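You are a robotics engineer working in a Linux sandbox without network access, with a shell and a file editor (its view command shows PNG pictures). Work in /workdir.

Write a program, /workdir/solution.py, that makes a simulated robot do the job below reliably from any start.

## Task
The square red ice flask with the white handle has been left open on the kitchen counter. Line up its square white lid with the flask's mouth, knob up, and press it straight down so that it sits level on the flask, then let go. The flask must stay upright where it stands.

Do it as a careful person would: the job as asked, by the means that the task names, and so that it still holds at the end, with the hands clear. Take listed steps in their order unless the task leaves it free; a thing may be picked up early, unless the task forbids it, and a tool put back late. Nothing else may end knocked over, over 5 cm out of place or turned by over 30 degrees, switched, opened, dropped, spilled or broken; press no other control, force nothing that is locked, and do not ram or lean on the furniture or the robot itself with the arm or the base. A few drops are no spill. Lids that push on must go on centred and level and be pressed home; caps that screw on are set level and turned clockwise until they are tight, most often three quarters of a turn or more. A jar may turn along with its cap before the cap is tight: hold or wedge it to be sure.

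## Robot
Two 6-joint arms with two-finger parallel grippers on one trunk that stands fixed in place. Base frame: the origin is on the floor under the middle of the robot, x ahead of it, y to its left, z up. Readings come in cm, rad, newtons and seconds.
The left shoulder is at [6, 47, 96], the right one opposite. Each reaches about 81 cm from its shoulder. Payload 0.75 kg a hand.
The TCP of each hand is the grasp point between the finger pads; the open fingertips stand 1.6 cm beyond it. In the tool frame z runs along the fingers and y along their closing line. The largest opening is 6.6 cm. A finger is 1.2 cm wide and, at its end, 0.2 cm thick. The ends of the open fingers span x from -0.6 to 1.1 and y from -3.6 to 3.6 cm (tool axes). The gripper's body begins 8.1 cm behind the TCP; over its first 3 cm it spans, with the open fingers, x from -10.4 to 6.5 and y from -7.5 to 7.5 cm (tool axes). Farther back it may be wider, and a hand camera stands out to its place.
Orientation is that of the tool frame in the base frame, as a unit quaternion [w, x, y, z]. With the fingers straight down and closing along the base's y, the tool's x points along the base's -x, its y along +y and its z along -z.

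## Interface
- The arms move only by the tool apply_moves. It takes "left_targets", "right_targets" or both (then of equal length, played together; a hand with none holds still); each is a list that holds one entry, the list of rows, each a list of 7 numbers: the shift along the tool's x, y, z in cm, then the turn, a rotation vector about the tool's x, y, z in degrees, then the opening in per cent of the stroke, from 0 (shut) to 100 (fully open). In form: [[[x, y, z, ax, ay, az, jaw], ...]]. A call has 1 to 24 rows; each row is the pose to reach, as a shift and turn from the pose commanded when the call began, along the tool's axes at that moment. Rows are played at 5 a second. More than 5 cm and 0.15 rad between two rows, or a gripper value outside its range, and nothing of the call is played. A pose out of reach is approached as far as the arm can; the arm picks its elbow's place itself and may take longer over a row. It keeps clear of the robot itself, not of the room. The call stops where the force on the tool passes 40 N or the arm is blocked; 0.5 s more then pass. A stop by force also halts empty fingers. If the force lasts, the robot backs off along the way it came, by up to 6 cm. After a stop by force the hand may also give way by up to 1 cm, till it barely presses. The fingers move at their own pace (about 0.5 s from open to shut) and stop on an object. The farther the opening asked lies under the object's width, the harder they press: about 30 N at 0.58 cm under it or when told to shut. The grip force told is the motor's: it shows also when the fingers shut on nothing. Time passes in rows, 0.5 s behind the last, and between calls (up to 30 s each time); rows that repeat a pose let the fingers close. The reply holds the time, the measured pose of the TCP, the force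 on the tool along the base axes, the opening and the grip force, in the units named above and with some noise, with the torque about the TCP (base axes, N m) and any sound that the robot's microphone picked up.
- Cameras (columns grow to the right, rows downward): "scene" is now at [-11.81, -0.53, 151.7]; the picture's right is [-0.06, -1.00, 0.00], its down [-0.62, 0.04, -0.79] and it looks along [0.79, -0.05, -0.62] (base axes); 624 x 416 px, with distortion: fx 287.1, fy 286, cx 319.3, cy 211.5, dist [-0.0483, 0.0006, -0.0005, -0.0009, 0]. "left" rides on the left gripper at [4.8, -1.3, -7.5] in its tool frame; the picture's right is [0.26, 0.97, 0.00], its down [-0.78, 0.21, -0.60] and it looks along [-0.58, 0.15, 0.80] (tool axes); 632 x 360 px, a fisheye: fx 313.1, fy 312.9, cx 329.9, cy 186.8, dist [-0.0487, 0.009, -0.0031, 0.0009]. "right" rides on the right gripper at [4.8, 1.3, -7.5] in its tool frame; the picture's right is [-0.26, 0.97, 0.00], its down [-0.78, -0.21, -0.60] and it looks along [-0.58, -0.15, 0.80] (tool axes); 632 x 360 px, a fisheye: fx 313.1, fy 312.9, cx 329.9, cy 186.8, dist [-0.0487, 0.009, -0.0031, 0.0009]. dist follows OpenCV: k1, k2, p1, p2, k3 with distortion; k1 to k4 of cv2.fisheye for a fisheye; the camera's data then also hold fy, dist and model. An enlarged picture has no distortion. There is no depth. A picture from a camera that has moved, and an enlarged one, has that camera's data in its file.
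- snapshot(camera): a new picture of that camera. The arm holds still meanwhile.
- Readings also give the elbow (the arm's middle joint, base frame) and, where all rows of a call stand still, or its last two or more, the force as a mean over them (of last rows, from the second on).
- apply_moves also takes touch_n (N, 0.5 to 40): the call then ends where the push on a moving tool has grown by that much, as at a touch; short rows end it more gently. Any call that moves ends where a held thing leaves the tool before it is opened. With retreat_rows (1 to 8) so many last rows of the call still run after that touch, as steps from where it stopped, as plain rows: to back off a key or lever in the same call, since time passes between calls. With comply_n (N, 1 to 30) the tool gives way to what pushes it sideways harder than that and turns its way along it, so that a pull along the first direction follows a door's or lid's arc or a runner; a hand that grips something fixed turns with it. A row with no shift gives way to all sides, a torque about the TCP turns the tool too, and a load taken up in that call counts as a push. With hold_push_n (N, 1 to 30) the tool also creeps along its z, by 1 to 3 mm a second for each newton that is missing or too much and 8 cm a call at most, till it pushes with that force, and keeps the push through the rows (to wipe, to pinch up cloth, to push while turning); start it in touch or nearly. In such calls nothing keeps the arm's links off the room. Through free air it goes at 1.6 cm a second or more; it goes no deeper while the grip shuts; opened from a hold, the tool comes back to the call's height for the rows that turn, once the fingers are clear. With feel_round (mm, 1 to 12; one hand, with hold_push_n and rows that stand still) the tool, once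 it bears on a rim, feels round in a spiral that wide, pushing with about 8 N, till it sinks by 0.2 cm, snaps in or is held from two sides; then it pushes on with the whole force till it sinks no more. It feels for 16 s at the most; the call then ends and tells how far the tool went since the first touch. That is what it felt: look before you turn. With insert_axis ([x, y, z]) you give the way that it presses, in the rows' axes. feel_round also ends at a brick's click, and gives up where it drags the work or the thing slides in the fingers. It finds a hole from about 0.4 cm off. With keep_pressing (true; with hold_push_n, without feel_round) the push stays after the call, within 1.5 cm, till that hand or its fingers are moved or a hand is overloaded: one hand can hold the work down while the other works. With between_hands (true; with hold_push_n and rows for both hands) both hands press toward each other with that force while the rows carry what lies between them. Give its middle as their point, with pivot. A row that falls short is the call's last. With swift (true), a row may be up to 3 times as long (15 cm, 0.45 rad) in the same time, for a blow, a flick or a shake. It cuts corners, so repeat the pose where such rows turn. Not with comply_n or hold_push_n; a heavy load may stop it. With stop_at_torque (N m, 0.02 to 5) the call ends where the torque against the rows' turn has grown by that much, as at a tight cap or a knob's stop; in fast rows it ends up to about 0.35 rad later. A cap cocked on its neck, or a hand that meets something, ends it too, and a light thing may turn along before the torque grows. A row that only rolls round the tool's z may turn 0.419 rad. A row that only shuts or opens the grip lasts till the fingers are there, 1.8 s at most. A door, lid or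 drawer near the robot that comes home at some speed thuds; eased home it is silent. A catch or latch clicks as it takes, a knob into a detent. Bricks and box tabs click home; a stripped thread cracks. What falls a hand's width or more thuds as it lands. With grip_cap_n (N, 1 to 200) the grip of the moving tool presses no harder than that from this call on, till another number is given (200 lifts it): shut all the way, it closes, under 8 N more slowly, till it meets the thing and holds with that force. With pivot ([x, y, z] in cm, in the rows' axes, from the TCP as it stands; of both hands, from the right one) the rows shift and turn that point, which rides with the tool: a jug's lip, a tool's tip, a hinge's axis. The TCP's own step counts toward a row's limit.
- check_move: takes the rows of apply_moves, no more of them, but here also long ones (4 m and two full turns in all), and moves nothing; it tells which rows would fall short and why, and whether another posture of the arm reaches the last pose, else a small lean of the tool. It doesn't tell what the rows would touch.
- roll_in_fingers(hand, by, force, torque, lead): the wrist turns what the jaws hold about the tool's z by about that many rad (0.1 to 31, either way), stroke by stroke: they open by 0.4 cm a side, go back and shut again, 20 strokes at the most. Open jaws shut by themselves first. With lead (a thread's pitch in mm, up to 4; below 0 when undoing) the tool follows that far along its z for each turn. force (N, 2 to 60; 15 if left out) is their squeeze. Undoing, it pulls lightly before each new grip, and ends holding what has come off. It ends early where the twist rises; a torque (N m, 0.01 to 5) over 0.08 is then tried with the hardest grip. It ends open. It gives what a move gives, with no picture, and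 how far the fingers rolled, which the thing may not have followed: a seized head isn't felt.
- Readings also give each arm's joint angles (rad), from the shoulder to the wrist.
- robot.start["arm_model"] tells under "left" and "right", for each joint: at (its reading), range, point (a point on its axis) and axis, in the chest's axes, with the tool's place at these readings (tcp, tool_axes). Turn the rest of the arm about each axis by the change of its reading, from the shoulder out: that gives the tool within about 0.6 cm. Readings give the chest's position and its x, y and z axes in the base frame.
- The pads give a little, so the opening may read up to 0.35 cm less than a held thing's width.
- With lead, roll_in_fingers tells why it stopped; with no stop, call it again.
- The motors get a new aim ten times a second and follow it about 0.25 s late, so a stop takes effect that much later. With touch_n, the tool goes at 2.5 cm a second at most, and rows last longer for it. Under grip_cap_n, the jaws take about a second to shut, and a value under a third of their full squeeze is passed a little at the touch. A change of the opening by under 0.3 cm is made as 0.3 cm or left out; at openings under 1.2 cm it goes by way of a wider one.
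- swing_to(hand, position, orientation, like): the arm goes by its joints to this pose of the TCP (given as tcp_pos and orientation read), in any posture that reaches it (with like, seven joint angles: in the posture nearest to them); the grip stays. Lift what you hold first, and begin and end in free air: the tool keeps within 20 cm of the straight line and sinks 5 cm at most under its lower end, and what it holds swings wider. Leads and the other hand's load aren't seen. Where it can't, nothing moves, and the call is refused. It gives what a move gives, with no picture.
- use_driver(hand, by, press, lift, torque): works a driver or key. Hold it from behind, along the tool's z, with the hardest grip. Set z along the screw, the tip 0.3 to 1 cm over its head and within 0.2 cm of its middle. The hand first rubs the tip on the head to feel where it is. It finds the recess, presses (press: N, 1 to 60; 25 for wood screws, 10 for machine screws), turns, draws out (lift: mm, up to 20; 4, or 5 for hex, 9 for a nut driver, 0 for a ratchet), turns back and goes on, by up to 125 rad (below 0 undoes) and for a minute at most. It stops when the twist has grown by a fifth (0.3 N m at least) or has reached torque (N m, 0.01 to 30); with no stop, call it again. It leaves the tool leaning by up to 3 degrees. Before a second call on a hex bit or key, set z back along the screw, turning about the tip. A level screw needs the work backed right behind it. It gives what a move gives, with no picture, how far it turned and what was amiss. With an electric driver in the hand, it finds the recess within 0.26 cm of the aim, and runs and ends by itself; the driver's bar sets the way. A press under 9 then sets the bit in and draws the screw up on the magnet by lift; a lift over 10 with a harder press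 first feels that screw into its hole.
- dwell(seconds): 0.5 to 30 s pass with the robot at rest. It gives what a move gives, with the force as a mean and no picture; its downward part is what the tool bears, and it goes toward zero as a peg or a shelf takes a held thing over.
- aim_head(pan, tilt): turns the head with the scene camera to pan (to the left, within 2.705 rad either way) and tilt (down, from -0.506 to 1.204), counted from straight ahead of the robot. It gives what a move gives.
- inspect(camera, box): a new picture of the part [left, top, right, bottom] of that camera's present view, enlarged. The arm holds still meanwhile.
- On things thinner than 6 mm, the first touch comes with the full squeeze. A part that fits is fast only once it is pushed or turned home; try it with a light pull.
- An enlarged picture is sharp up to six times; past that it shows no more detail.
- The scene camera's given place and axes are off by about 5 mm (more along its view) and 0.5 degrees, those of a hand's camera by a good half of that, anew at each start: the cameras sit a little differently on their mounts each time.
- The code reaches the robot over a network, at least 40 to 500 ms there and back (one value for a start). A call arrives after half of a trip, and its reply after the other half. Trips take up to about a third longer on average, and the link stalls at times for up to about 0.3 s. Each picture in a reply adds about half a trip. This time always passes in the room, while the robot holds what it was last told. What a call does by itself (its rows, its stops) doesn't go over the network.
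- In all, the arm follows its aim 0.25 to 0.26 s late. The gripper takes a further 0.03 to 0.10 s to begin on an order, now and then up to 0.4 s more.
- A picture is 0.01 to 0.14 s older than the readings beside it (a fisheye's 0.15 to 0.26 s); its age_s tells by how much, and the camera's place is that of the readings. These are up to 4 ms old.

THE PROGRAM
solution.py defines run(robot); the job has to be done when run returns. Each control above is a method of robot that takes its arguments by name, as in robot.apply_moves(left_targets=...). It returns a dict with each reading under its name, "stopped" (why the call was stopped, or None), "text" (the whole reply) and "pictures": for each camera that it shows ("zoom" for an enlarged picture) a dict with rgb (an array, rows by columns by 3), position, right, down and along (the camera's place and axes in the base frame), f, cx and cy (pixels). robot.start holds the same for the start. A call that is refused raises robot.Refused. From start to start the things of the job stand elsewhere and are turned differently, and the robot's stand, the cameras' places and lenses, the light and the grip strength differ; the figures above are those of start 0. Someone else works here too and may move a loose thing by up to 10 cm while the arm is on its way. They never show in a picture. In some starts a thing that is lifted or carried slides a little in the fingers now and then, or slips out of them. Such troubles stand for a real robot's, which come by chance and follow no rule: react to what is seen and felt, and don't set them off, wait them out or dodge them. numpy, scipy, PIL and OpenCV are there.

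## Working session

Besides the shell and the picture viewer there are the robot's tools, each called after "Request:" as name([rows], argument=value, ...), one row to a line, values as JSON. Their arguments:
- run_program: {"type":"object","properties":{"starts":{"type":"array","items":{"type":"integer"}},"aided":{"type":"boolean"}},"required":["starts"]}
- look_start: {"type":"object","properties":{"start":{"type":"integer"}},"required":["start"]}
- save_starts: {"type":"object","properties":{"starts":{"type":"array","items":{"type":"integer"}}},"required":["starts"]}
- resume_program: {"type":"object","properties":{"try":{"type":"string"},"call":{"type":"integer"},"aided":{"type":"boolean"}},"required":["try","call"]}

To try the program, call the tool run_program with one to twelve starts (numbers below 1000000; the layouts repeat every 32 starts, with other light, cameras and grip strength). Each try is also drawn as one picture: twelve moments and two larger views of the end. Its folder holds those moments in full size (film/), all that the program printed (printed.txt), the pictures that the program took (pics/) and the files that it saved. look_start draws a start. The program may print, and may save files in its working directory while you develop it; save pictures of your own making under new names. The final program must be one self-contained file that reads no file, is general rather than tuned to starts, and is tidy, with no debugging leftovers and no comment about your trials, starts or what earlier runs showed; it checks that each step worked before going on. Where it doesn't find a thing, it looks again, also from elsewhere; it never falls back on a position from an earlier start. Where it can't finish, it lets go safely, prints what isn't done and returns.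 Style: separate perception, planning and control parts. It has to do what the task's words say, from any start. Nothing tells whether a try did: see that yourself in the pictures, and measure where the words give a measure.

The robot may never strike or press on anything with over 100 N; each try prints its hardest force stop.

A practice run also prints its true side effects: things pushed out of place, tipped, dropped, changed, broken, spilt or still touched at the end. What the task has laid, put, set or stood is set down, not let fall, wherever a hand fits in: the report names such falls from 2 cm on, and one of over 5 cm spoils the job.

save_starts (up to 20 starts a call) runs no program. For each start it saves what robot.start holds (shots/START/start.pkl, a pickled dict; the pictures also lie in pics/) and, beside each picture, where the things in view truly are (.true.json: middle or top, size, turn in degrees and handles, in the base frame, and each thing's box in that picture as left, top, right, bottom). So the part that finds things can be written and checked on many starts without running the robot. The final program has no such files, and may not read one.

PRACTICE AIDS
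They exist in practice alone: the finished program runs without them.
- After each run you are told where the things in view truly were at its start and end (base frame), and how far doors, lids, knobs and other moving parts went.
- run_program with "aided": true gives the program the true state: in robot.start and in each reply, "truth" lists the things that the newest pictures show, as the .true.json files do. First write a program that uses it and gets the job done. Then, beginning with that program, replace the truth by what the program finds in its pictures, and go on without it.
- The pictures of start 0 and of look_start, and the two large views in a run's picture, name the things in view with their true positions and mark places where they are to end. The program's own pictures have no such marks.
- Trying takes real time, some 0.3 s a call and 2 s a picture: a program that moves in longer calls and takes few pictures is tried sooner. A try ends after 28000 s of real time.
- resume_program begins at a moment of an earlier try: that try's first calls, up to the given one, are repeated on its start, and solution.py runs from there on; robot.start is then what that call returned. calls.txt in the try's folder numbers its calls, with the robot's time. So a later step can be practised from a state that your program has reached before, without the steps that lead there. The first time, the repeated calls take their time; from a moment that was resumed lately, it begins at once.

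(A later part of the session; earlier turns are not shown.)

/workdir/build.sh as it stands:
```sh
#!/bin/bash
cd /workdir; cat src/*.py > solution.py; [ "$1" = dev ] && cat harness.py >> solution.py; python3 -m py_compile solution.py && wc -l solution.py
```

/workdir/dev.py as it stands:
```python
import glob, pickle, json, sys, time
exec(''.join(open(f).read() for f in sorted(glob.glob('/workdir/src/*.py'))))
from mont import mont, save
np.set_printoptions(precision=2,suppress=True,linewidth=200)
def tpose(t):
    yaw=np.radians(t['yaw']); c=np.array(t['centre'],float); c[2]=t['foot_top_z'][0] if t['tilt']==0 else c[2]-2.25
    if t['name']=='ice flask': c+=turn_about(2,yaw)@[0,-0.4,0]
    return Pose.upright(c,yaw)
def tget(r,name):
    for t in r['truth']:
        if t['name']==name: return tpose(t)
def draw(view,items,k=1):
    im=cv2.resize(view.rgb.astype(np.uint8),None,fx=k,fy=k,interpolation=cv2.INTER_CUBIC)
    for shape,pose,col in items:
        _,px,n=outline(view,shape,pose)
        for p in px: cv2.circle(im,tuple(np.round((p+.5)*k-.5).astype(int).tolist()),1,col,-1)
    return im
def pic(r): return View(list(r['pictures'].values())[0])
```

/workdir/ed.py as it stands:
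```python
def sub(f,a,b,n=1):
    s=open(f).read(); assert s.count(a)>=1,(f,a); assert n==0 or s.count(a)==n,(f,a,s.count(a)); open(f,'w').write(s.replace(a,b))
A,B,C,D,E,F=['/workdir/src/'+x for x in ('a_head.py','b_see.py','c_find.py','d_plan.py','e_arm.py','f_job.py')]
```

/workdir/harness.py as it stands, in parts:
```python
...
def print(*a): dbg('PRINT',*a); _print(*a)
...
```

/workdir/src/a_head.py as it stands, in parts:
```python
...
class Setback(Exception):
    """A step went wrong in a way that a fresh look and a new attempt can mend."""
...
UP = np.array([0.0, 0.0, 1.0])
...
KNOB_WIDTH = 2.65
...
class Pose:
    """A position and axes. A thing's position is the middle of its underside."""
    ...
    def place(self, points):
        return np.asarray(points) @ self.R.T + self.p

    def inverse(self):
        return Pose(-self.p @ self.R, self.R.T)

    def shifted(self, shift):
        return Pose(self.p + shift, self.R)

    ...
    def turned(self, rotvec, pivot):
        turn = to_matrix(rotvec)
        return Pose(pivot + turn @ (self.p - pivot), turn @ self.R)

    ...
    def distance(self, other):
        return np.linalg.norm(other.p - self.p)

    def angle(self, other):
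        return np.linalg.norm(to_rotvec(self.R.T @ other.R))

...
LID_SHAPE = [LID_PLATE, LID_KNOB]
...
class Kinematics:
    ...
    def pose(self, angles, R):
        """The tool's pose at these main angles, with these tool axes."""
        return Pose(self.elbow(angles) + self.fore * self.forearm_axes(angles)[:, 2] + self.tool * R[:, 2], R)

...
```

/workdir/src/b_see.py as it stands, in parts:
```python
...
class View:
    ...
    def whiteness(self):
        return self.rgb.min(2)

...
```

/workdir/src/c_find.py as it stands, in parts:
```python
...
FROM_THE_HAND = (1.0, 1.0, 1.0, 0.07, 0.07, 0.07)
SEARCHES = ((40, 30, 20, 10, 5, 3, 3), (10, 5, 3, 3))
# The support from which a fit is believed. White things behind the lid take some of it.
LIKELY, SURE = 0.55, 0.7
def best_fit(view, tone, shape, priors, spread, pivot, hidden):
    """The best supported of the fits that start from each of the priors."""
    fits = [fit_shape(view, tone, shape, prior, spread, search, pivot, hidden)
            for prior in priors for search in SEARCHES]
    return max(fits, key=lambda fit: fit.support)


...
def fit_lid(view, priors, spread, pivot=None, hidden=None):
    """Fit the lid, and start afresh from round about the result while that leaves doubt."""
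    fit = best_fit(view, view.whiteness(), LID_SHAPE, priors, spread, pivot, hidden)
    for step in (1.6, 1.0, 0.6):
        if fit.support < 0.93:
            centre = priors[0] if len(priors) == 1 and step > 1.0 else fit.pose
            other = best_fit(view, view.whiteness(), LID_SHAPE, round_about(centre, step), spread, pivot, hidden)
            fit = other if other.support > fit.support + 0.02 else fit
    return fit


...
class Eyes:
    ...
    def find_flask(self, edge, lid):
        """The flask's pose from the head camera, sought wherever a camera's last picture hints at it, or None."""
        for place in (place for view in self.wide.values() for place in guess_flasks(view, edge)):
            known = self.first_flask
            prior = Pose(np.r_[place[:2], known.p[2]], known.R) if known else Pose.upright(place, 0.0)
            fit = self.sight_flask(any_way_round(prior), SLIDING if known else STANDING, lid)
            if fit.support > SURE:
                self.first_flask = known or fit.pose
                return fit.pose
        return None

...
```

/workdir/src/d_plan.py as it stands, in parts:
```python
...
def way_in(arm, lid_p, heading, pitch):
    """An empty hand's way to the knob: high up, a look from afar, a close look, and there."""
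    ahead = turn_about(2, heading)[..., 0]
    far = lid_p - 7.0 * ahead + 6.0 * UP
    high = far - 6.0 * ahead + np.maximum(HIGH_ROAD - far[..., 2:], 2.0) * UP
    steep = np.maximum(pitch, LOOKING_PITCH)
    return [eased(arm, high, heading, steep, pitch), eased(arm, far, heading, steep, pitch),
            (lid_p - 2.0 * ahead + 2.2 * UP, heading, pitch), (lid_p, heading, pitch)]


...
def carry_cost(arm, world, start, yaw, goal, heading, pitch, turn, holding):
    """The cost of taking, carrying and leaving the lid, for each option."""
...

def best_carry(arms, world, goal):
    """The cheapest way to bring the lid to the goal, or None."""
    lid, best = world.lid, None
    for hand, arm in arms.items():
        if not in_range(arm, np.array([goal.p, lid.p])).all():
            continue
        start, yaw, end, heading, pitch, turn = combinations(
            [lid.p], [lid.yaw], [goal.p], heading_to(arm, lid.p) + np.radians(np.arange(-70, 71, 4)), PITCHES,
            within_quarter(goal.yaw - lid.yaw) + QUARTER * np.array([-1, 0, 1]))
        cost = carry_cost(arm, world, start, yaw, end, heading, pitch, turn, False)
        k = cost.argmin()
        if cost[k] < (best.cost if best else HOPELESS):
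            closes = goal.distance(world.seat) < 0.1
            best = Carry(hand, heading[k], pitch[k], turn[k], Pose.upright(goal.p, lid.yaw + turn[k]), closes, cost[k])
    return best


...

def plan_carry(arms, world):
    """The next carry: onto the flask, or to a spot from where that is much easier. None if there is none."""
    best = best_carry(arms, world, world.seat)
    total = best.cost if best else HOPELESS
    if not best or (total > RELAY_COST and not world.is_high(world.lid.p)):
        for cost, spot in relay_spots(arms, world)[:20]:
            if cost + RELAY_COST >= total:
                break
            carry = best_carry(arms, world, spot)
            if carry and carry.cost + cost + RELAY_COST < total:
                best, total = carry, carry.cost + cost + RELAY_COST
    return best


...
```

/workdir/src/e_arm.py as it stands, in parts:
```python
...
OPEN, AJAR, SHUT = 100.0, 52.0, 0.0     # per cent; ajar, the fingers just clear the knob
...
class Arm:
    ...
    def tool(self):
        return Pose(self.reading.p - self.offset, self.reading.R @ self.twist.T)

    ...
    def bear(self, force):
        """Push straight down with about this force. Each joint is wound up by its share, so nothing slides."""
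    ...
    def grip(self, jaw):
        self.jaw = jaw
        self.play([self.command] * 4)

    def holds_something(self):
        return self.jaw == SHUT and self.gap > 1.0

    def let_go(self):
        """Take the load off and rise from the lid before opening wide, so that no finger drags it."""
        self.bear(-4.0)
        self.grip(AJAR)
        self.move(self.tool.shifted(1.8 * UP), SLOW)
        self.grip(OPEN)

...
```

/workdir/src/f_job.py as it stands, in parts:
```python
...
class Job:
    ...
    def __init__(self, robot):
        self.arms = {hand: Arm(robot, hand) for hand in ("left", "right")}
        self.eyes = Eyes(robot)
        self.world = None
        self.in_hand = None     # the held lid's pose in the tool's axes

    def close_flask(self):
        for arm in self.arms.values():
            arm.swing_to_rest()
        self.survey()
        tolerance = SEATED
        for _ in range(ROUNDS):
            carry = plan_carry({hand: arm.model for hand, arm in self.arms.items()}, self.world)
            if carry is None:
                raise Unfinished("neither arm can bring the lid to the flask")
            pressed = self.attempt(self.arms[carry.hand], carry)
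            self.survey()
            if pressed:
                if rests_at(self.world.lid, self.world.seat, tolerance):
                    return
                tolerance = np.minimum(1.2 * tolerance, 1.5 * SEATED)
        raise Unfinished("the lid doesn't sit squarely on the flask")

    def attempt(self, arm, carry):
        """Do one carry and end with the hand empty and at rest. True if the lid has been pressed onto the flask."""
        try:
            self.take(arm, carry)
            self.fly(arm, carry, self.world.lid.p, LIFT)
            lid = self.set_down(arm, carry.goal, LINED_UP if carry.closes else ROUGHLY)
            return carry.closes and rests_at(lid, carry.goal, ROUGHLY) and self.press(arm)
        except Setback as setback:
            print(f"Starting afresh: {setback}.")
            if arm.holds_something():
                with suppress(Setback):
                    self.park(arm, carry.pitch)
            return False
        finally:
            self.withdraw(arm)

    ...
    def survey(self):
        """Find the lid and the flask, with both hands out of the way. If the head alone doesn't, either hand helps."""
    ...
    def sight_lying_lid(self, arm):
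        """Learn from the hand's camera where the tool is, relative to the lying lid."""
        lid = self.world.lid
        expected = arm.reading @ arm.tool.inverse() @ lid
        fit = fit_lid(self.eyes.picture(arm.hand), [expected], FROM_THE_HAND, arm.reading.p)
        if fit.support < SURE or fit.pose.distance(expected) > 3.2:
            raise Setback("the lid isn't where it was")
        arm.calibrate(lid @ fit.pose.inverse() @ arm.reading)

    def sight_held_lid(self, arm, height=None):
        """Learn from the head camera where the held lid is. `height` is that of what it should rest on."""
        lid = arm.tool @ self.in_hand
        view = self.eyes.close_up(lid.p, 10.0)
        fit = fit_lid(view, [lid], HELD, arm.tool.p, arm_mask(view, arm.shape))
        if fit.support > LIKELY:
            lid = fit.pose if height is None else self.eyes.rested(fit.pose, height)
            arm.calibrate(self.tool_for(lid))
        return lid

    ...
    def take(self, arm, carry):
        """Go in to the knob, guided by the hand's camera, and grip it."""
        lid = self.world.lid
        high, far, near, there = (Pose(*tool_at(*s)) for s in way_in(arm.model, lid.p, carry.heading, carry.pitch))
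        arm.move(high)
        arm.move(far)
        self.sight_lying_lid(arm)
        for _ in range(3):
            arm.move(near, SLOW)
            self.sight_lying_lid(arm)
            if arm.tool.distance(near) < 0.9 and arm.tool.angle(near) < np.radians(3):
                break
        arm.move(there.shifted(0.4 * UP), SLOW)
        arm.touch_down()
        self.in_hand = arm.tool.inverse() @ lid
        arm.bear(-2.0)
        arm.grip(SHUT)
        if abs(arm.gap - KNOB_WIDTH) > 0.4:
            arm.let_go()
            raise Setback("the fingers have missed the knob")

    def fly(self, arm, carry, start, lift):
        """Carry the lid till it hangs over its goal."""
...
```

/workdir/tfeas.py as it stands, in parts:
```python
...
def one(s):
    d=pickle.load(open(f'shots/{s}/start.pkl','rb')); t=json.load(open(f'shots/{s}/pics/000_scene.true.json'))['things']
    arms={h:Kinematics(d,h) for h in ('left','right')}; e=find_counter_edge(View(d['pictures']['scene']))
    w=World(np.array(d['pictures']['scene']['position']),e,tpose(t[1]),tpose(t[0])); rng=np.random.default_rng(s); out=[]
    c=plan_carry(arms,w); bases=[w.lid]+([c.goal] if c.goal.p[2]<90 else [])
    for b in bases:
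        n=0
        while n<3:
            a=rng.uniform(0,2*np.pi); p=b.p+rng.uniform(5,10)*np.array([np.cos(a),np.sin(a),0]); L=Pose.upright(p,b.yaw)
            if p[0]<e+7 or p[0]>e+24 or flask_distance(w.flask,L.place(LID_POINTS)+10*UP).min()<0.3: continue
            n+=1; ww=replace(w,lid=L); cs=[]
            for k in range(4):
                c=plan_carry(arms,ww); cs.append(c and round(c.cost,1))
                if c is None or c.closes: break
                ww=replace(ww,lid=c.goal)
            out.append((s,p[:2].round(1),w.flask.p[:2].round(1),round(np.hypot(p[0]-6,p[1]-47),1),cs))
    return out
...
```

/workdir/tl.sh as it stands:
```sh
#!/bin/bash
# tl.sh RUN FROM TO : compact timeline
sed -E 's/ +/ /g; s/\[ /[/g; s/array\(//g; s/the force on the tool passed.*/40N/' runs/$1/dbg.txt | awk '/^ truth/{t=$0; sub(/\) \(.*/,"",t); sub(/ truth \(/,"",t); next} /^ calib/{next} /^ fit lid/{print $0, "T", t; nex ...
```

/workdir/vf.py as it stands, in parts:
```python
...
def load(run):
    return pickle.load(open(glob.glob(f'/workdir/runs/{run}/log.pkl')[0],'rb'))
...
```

View /workdir/view/a.png

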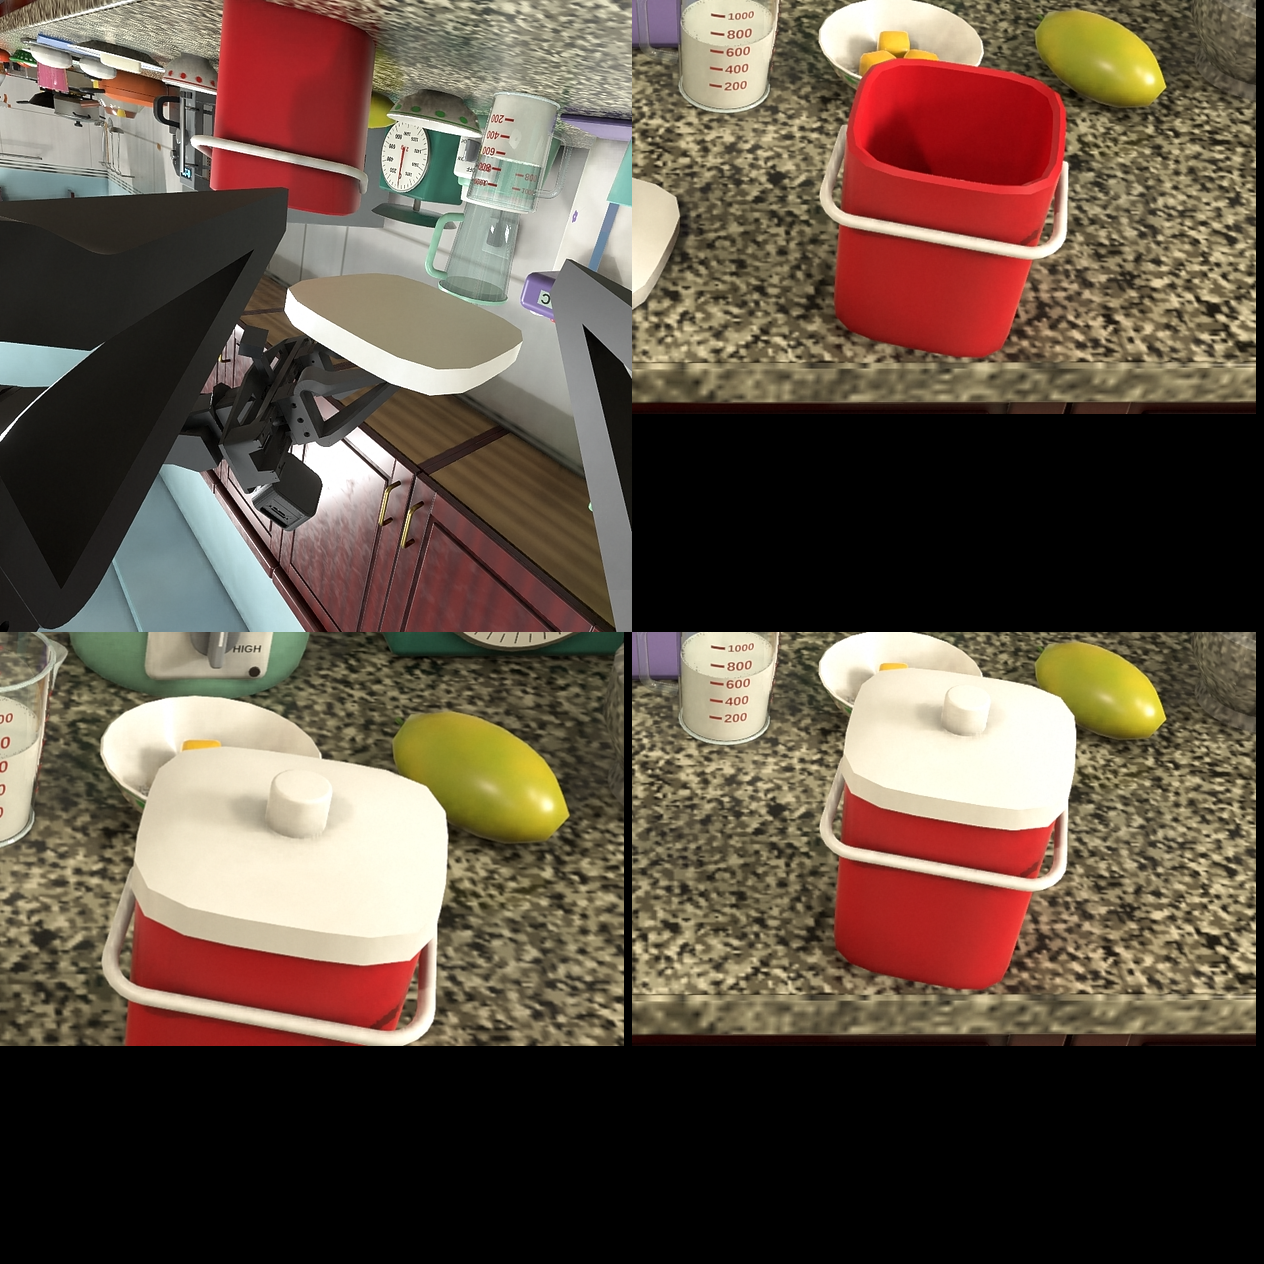

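```bash
cd /workdir && cat > tg.py <<'EOF'
from dev import *
rows=[]
for d in sorted(sum((glob.glob(f'runs/{a}*') for a in sys.argv[1:]),[])):
    log,fits=pickle.load(open(d+'/log.pkl','rb')); seen=set()
    for f in fits:
        if f['kind']!='lid' or f['spread'][3]!=0.07: continue
        h=log[f['pic']][1]['camera']; r=[x for n,k,x in log[:f['pic']] if n=='apply_moves'][-1]; p=np.array(r[h+'_tcp_pos'])
        F,E=Pose(*f['pose']),Pose(*f['prior']); sh=np.linalg.norm((E@F.inverse()).place(p)-p)
        rows.append((h not in seen,f['support'],F.distance(E),sh,np.degrees(F.angle(E)),d[5:],f['pic'])); seen.add(h)
for first in (True,False):
    A=np.array([r[1:5] for r in rows if r[0]==first and r[1]>0.8 and '1008' not in r[5]]); print('first',first,len(A)); print(np.percentile(A,[50,90,97,100],axis=0))
print([(r[5],r[6],np.round(r[1:5],2).tolist()) for r in rows if (r[1]<0.8 or r[3]>2.2 or r[2]>3) and not ('1008' in r[5] and r[6]>25)])
EOF
python3 tg.py 013 016 017 018
```

```text
first True 74
[[ 0.99  1.4   1.32  3.23]
 [ 1.    2.92  2.47  6.54]
 [ 1.    5.72  5.43  8.52]
 [ 1.    7.15  7.32 11.28]]
first False 169
[[ 0.97  0.45  0.39  0.84]
 [ 1.    1.3   1.03  2.53]
 [ 1.    2.23  1.7   3.8 ]
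 [ 1.    6.9   7.01 10.92]]
[('013_start17', 10, [0.38, 2.64, 2.53, 4.79]), ('013_start22', 43, [0.35, 1.87, 1.7, 2.5]), ('013_start8', 8, [1.0, 2.32, 2.45, 1.97]), ('013_start8', 10, [0.49, 2.7, 2.46, 5.09]), ('016_start15', 8, [0.96, 5.39, 5.16, 3.67]), ('016_start16', 8, [1.0, 5.8, 5.49, 11.28]), ('016_start16', 19, [0.98, 3.14, 2.47, 10.92]), ('016_start19', 43, [0.95, 3.98, 3.83, 3.86]), ('016_start23', 8, [1.0, 3.03, 2.63, 5.23]), ('016_start23', 70, [0.99, 5.54, 5.55, 0.78]), ('016_start24', 43, [0.95, 7.15, 7.32, 1.67]), ('016_start27', 8, [1.0, 3.14, 2.48, 4.78]), ('016_start28', 10, [0.62, 4.54, 3.96, 8.86]), ('017_start10', 82, [0.89, 4.62, 4.58, 0.59]), ('017_start13', 42, [0.27, 1.15, 0.96, 2.57]), ('017_start29', 12, [0.32, 2.41, 2.44, 5.87]), ('017_start30', 75, [0.95, 2.66, 2.36, 2.63]), ('017_start7', 24, [0.96, 6.28, 6.02, 2.07]), ('017_start9', 12, [1.0, 4.24, 3.87, 5.15]), ('018_start1002', 49, [0.4, 1.16, 1.0, 5.53]), ('018_start1008', 10, [0.98, 3.78, 3.72, 10.82]), ('018_start1008', 21, [0.98, 3.88, 3.64, 11.06]), ('018_start1014', 47, [1.0, 6.9, 7.01, 1.68]), ('018_start1027', 95, [0.74, 0.55, 0.48, 1.04]), ('018_start1036', 12, [0.34, 1.59, 1.5, 3.77])]
```

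```bash
cd /workdir && cat > tg2.py <<'EOF'
from dev import *
def one(d):
    log,fits=pickle.load(open(d+'/log.pkl','rb')); seen=set(); rng=np.random.default_rng(len(log)); out=[]
    for f in fits:
        if f['kind']!='lid' or f['spread'][3]!=0.07 or f['support']<.9: continue
        h=log[f['pic']][1]['camera']
        if h in seen: continue
        seen.add(h); r=[x for n,k,x in log[:f['pic']] if n=='apply_moves'][-1]; p=np.array(r[h+'_tcp_pos']); F=Pose(*f['pose']); v=pic(log[f['pic']][2])
        for ang,sh in ((9,3),(13,4.5)):
            a,b=rng.normal(size=(2,3)); E=F.turned(a/np.linalg.norm(a)*np.radians(ang),F.p).shifted(b/np.linalg.norm(b)*sh)
            g=fit_lid(v,[E],FROM_THE_HAND,p); ok=g.pose.distance(F)<0.8 and g.support>SURE
            out.append((ang,ok,g.support>SURE and not ok,g.pose.distance(F),np.degrees(g.pose.angle(F))))
    return out
if __name__=='__main__':
    from multiprocessing import Pool
    R=np.array(sum(Pool(2).map(one,sorted(glob.glob('runs/016*')+glob.glob('runs/018*'))),[]),float)
    for a in (9,13):
        X=R[R[:,0]==a]; print(a,len(X),'ok',X[:,1].mean(),'false',X[:,2].mean(),'err of ok',X[X[:,1]>0][:,3:].mean(0),'false errs',X[X[:,2]>0][:,3:].tolist().__repr__()[:200])
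EOF
time OMP_NUM_THREADS=1 python3 tg2.py; python3 vf.py 2 018_start1002:5 018_start1002:7 018_start1027:95 018_start1008:10 2>&1 | tail -1; grep -E 'fit flask' runs/018_start1002/dbg.txt | cut -c1-40 | head -4;  grep -E 'sup 0.6' runs/018_start1023/dbg.txt | cut -c1-40 | head -2
```

```text
9 45 ok 0.9333333333333333 false 0.044444444444444446 err of ok [0.02 0.33] false errs [[1.4775173897983584, 5.822699388033504], [1.304212729755863, 6.743979801075219]]
13 45 ok 0.6222222222222222 false 0.022222222222222223 err of ok [0.06 0.5 ] false errs [[1.2567622862723604, 5.507109734084995]]
    fit flask pic 7 sup 0.81 vis 76 [ 60
    fit flask pic 20 sup 0.81 vis 76 [ 6
    fit flask pic 28 sup 0.81 vis 76 [ 6
    fit flask pic 43 sup 0.81 vis 76 [ 6
    fit lid pic 71 sup 0.68 vis 29 [ 64.
    fit lid pic 84 sup 0.65 vis 29 [ 64.
real	0m22.167s
user	0m41.827s
sys	0m0.339s
```

```bash
cd /workdir && python3 - <<'EOF'
from ed import *
sub(C,'''    """Fit the lid, and start afresh from round about the result while that leaves doubt."""
    fit = best_fit(view, view.whiteness(), LID_SHAPE, priors, spread, pivot, hidden)
    for step in (1.6, 1.0, 0.6):
        if fit.support < 0.93:
            centre = priors[0] if len(priors) == 1 and step > 1.0 else fit.pose
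''','''    """Fit the lid. While that leaves doubt, start afresh from round about the prior, then round about the result."""
    fit = best_fit(view, view.whiteness(), LID_SHAPE, priors, spread, pivot, hidden)
    for step, enough in ((1.6, 0.93), (3.5, SURE), (1.0, 0.93), (0.6, 0.93)):
        if fit.support < enough:
            centre = priors[0] if len(priors) == 1 and step > 1.0 else fit.pose
''')
EOF
OMP_NUM_THREADS=1 python3 tg2.py; python3 vf.py 2 018_start1002:7 018_start1027:95 018_start1008:10 018_start1023:84
```

```text
9 45 ok 0.9555555555555556 false 0.044444444444444446 err of ok [0.02 0.32] false errs [[1.4775173897983584, 5.822699388033504], [1.304212729755863, 6.743979801075219]]
13 45 ok 0.7111111111111111 false 0.06666666666666667 err of ok [0.04 0.52] false errs [[1.5743362241990315, 5.292678529226191], [0.8481827694968149, 3.664361510292596], [1.0923473132651047, 4.846597221774418]]
```

View /workdir/view/a.png

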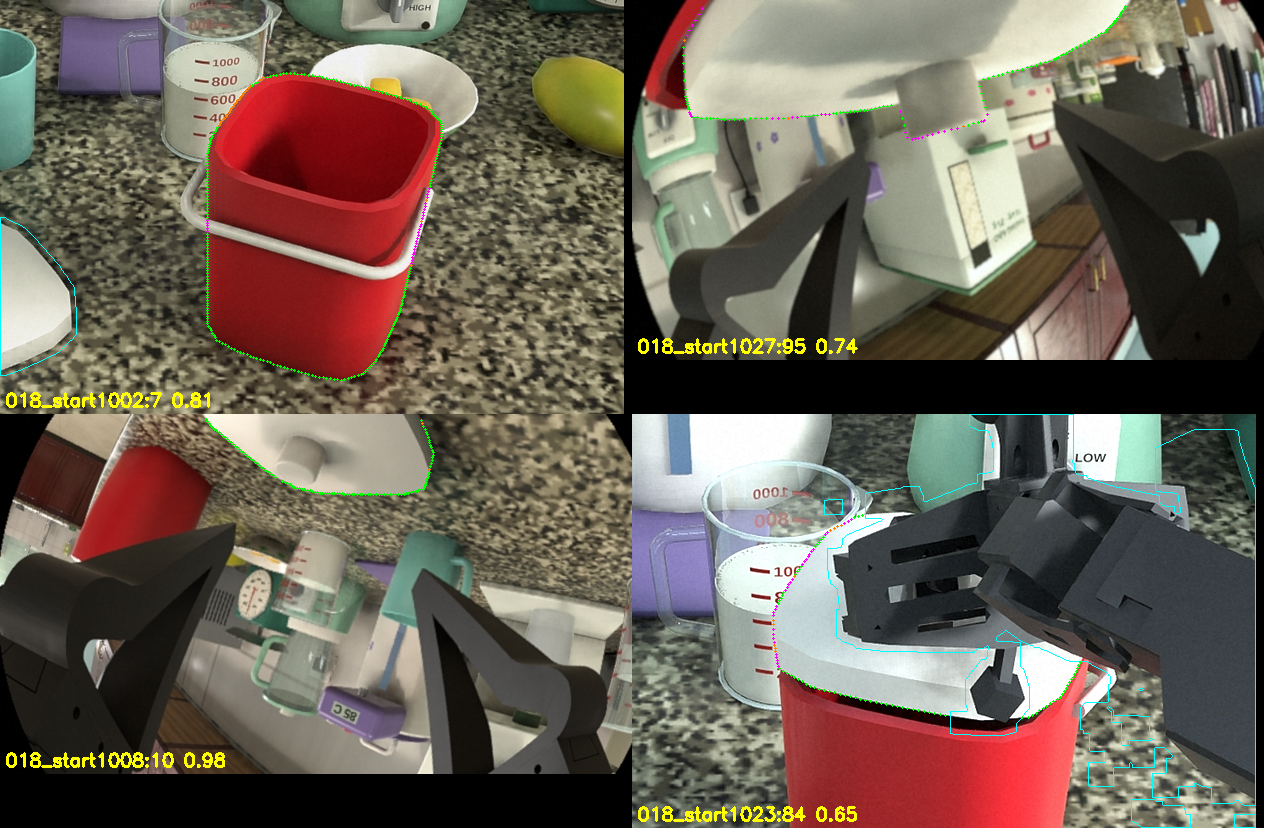

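```bash
cd /workdir && python3 - <<'EOF'
from ed import *
sub(D,'''    far = lid_p - 7.0 * ahead + 6.0 * UP
    high = far - 6.0 * ahead''','''    far = lid_p - 9.5 * ahead + 5.5 * UP
    high = far - 4.0 * ahead''')
sub(D,'''def best_carry(arms, world, goal):
    """The cheapest way to bring the lid to the goal, or None."""
''','''def best_carry(arms, world, goal, failed):
    """The cheapest way to bring the lid to the goal, or None. It shuns the headings of the failed carries."""
''')
sub(D,'''        cost = carry_cost(arm, world, start, yaw, end, heading, pitch, turn, False)
        k =''','''        cost = carry_cost(arm, world, start, yaw, end, heading, pitch, turn, False)
        cost += sum(3.0 * (np.abs(heading - carry.heading) < 0.15) for carry in failed if carry.hand == hand)
        k =''')
sub(D,'def plan_carry(arms, world):','def plan_carry(arms, world, failed):')
sub(D,'best_carry(arms, world, world.seat)','best_carry(arms, world, world.seat, failed)')
sub(D,'best_carry(arms, world, spot)','best_carry(arms, world, spot, failed)')
sub(C,'''            if fit.support > SURE:
                self.first_flask''','''            if fit.support > LIKELY:
                self.first_flask''')
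sub(C,'# The support from which a fit is believed. White things behind the lid take some of it.','# The support from which a fit is believed. The flask\'s handle, and white things behind the lid, take some of it.')
sub(F,'''        self.in_hand = None     # the held lid's pose in the tool's axes
''','''        self.in_hand = None     # the held lid's pose in the tool's axes
        self.failed = []        # the carries that haven't got hold of the lid where it lies now
''')
sub(F,'''for hand, arm in self.arms.items()}, self.world)
''','''for hand, arm in self.arms.items()}, self.world, self.failed)
''')
sub(F,'''            pressed = self.attempt(self.arms[carry.hand], carry)
            self.survey()
''','''            lid_before = self.world.lid
            pressed = self.attempt(self.arms[carry.hand], carry)
            self.survey()
            if self.world.lid.distance(lid_before) > 1.5:
                self.failed.clear()
''')
sub(F,'''        try:
            self.take(arm, carry)
            self.fly(''','''        self.in_hand = None
        try:
            self.take(arm, carry)
            self.fly(''')
sub(F,'''            if arm.holds_something():
                with''','''            if self.in_hand is None:
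                self.failed.append(carry)
            elif arm.holds_something():
                with''')
sub(F,'''        self.in_hand = arm.tool.inverse() @ lid
        arm.bear(-2.0)
        arm.grip(SHUT)
        if abs(arm.gap - KNOB_WIDTH) > 0.4:
            arm.let_go()
            raise Setback("the fingers have missed the knob")
''','''        in_hand = arm.tool.inverse() @ lid
        arm.bear(-2.0)
        arm.grip(SHUT)
        if abs(arm.gap - KNOB_WIDTH) > 0.4:
            raise Setback("the fingers have missed the knob")
        self.in_hand = in_hand
''')
sub(F,'''        """Learn from the hand's camera where the tool is, relative to the lying lid."""
''','''        """Learn from the hand's camera where the tool is, relative to the lying lid.

        A lid far from its expected place has been moved, unless the head camera has kept finding it in place.
        """
''')
sub(F,'''        if fit.support < SURE or fit.pose.distance(expected) > 3.2:
''','''        stray = fit.pose.distance(expected)
        if fit.support < (LIKELY if stray < 1.5 else SURE) or stray > 3.2 + 2.0 * len(self.failed):
''')
sub('tplan.py','plan_carry(arms,w)','plan_carry(arms,w,[])'); sub('tfeas.py','plan_carry(arms,w)','plan_carry(arms,w,[])'); sub('tfeas.py','plan_carry(arms,ww)','plan_carry(arms,ww,[])')
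EOF
./build.sh dev; ./tl.sh 018_start1027 1 900 | sed -n '/PLAN right/,$p' | grep -E 'SURVEY|PLAN|PRINT|bear (12|-4|2)|grip 52|100. \]|bear 4.*gap 2' | cut -c1-150 | sed -E 's/SURVEY edge [0-9.]+//; s/F\[.*\] gap/gap/' | head -50
```

```text
1308 solution.py
PLAN right head 51 pitch 25 turn -2 goal [61.94 -3.26 100.18] yaw -28.7 tilt 0.0 closes True cost 1.4
 fit lid pic 93 sup 0.95 vis 37 [59.63 0. 101.3 ] yaw -27.6 tilt 2.6 d [0.03 1.08 1.12] T [59.2, -0.5, 100. ]), 63.0, 0
 fit lid pic 95 sup 0.74 vis 36 [59.54 -0.63 101.06] yaw -28.6 tilt 2.3 d [0.07 -0.55 0.02] T [59.2, -0.5, 100. ]), 63.0, 0
 bear 4.0 #118 t193 r p[61.95 -3.35 104.07] wr 55.3 gap 2.52 True push 8.8
 fit lid pic 118 sup 0.97 vis 34 [62.02 -3.26 100.26] yaw -29.0 tilt 0.4 d [0. -0.02 0.04] T [61.7, -2.7, 100. ]), 61.0, 0
 bear 12.0 #120 t195 r p[62.09 -3.35 103.98] wr 55.3 gap 2.52 True push 18.9
 bear 20.0 #121 t197 r p[62.13 -3.34 103.86] wr 55.2 gap 2.50 True push 26.6
 bear 23.4 #122 t199 r p[62.2 -3.33 103.79] wr 55.2 gap 2.50 True push 28.1
 bear -4.0 #123 t201 r p[62.14 -3.38 103.9 ] wr 55.1 gap 2.50 True push 2.9
 grip 52.0 #124 t202 r p[62.1 -3.33 103.94] wr 55.1 gap 3.49
 fit lid pic 132 sup 0.89 vis 53 [62.51 -3.57 100.19] yaw 60.8 tilt 0.2 d [0.61 -1.07 0.19] T [62.1, -3. , 100. ]), 61.0, 0
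 flask [61.96 -3.35 85.19] yaw -28.7 tilt 0.3 lid [62.52 -3.57 100.19] yaw 60.8 tilt 0.2 misfit [0.64 0.51 0.18]
PLAN right head 48 pitch 25 turn 1 goal [61.95 -3.27 100.19] yaw 61.3 tilt 0.0 closes True cost 1.8
 fit lid pic 136 sup 0.99 vis 32 [62.4 -2.35 101.4 ] yaw 60.0 tilt 2.9 d [-0.56 0.64 -0.17] T [62.1, -3. , 100. ]), 61.0, 0
 fit lid pic 138 sup 0.84 vis 37 [62.32 -3.1 101.1 ] yaw 58.9 tilt 2.3 d [0.18 -0.69 -0.04] T [62.1, -3. , 100. ]), 61.0, 0
 bear 4.0 #159 t254 r p[61.9 -3.19 104.05] wr 55.3 gap 2.60 True push 10.6
 fit lid pic 159 sup 0.97 vis 34 [61.97 -3.14 100.26] yaw 61.6 tilt 0.4 d [-0.03 -0.02 0.06] T [61.7, -2.6, 100. ]), 62.0, 0
 bear 12.0 #161 t257 r p[62.03 -3.19 103.98] wr 55.3 gap 2.60 True push 18.7
 bear 20.0 #162 t258 r p[62.08 -3.18 103.92] wr 55.2 gap 2.58 True push 26.8
 bear 23.2 #163 t260 r p[62.1 -3.15 103.9 ] wr 55.2 gap 2.58 True push 29.3
 bear -4.0 #164 t262 r p[62.1 -3.19 104.03] wr 55.1 gap 2.58 True push 2.1
 grip 52.0 #165 t264 r p[62.09 -3.14 104.06] wr 55.2 gap 3.37
 fit lid pic 173 sup 0.90 vis 53 [62.3 -3.25 100.26] yaw -28.5 tilt 0.4 d [0.4 -0.75 0.26] T [62. , -2.7, 100. ]), 62.0, 0
 flask [61.96 -3.35 85.19] yaw -28.7 tilt 0.3 lid [62.4 -3.25 100.19] yaw -28.5 tilt 0.4 misfit [0.45 0.22 0.38]
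PLAN right head 40 pitch 28 turn -0 goal [61.95 -3.27 100.19] yaw -28.7 tilt 0.0 closes True cost 2.1
 fit lid pic 177 sup 0.99 vis 32 [62.23 -2.02 101.4 ] yaw -28.3 tilt 2.9 d [-0.34 0.69 0.01] T [62. , -2.7, 100. ]), 62.0, 0
 fit lid pic 179 sup 0.85 vis 39 [62.02 -2.46 101.23] yaw -28.9 tilt 2.6 d [-0.06 -0.27 0.12] T [62. , -2.7, 100. ]), 62.0, 0
 bear 4.0 #197 t313 r p[62.25 -3.52 104.11] wr 56.3 gap 2.58 True push 10.7
 fit lid pic 197 sup 0.99 vis 35 [62.07 -3.18 100.24] yaw -29.0 tilt 0.4 d [-0. -0.09 0.03] T [61.8, -2.6, 100. ]), 61.0, 0
 bear 12.0 #199 t315 r p[62.34 -3.56 104.06] wr 56.3 gap 2.58 True push 20.8
 bear 20.0 #200 t317 r p[62.42 -3.55 104.02] wr 56.2 gap 2.57 True push 26.8
 bear 23.2 #201 t319 r p[62.47 -3.53 103.99] wr 56.2 gap 2.57 True push 33.4
 bear -4.0 #202 t321 r p[62.46 -3.58 104.08] wr 56.1 gap 2.57 True push 2.7
 grip 52.0 #203 t323 r p[62.45 -3.57 104.13] wr 56.1 gap 3.47
 fit lid pic 211 sup 0.90 vis 53 [62.33 -3.24 100.25] yaw -29.3 tilt 0.4 d [0.43 -0.74 0.25] T [62. , -2.7, 100. ]), 61.0, 0
 flask [61.98 -3.37 85.19] yaw -28.6 tilt 0.3 lid [62.43 -3.24 100.19] yaw -29.3 tilt 0.4 misfit [0.46 0.63 0.38]
PRINT The lid is pressed onto the flask.
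```

```bash
cd /workdir && ls && wc -l src/*.py
```

```text
__pycache__
base.py
build.sh
cal.py
cal2.py
dev.py
e1.py
e2.py
e3.py
e4.py
e5.py
e6.py
ed.py
force1.py
harness.py
mont.py
pics
rep.py
replay.py
runs
sh.py
shots
solution.py
src
src_bak1
start0
t1.py
t2.py
t3.py
t4.py
t5.py
t6.py
tb.py
tclut.py
tfeas.py
tg.py
tg2.py
tl.sh
tm.py
tplan.py
tv.py
vf.py
view
  230 src/a_head.py
  178 src/b_see.py
  193 src/c_find.py
  246 src/d_plan.py
  179 src/e_arm.py
  216 src/f_job.py
 1242 total
```

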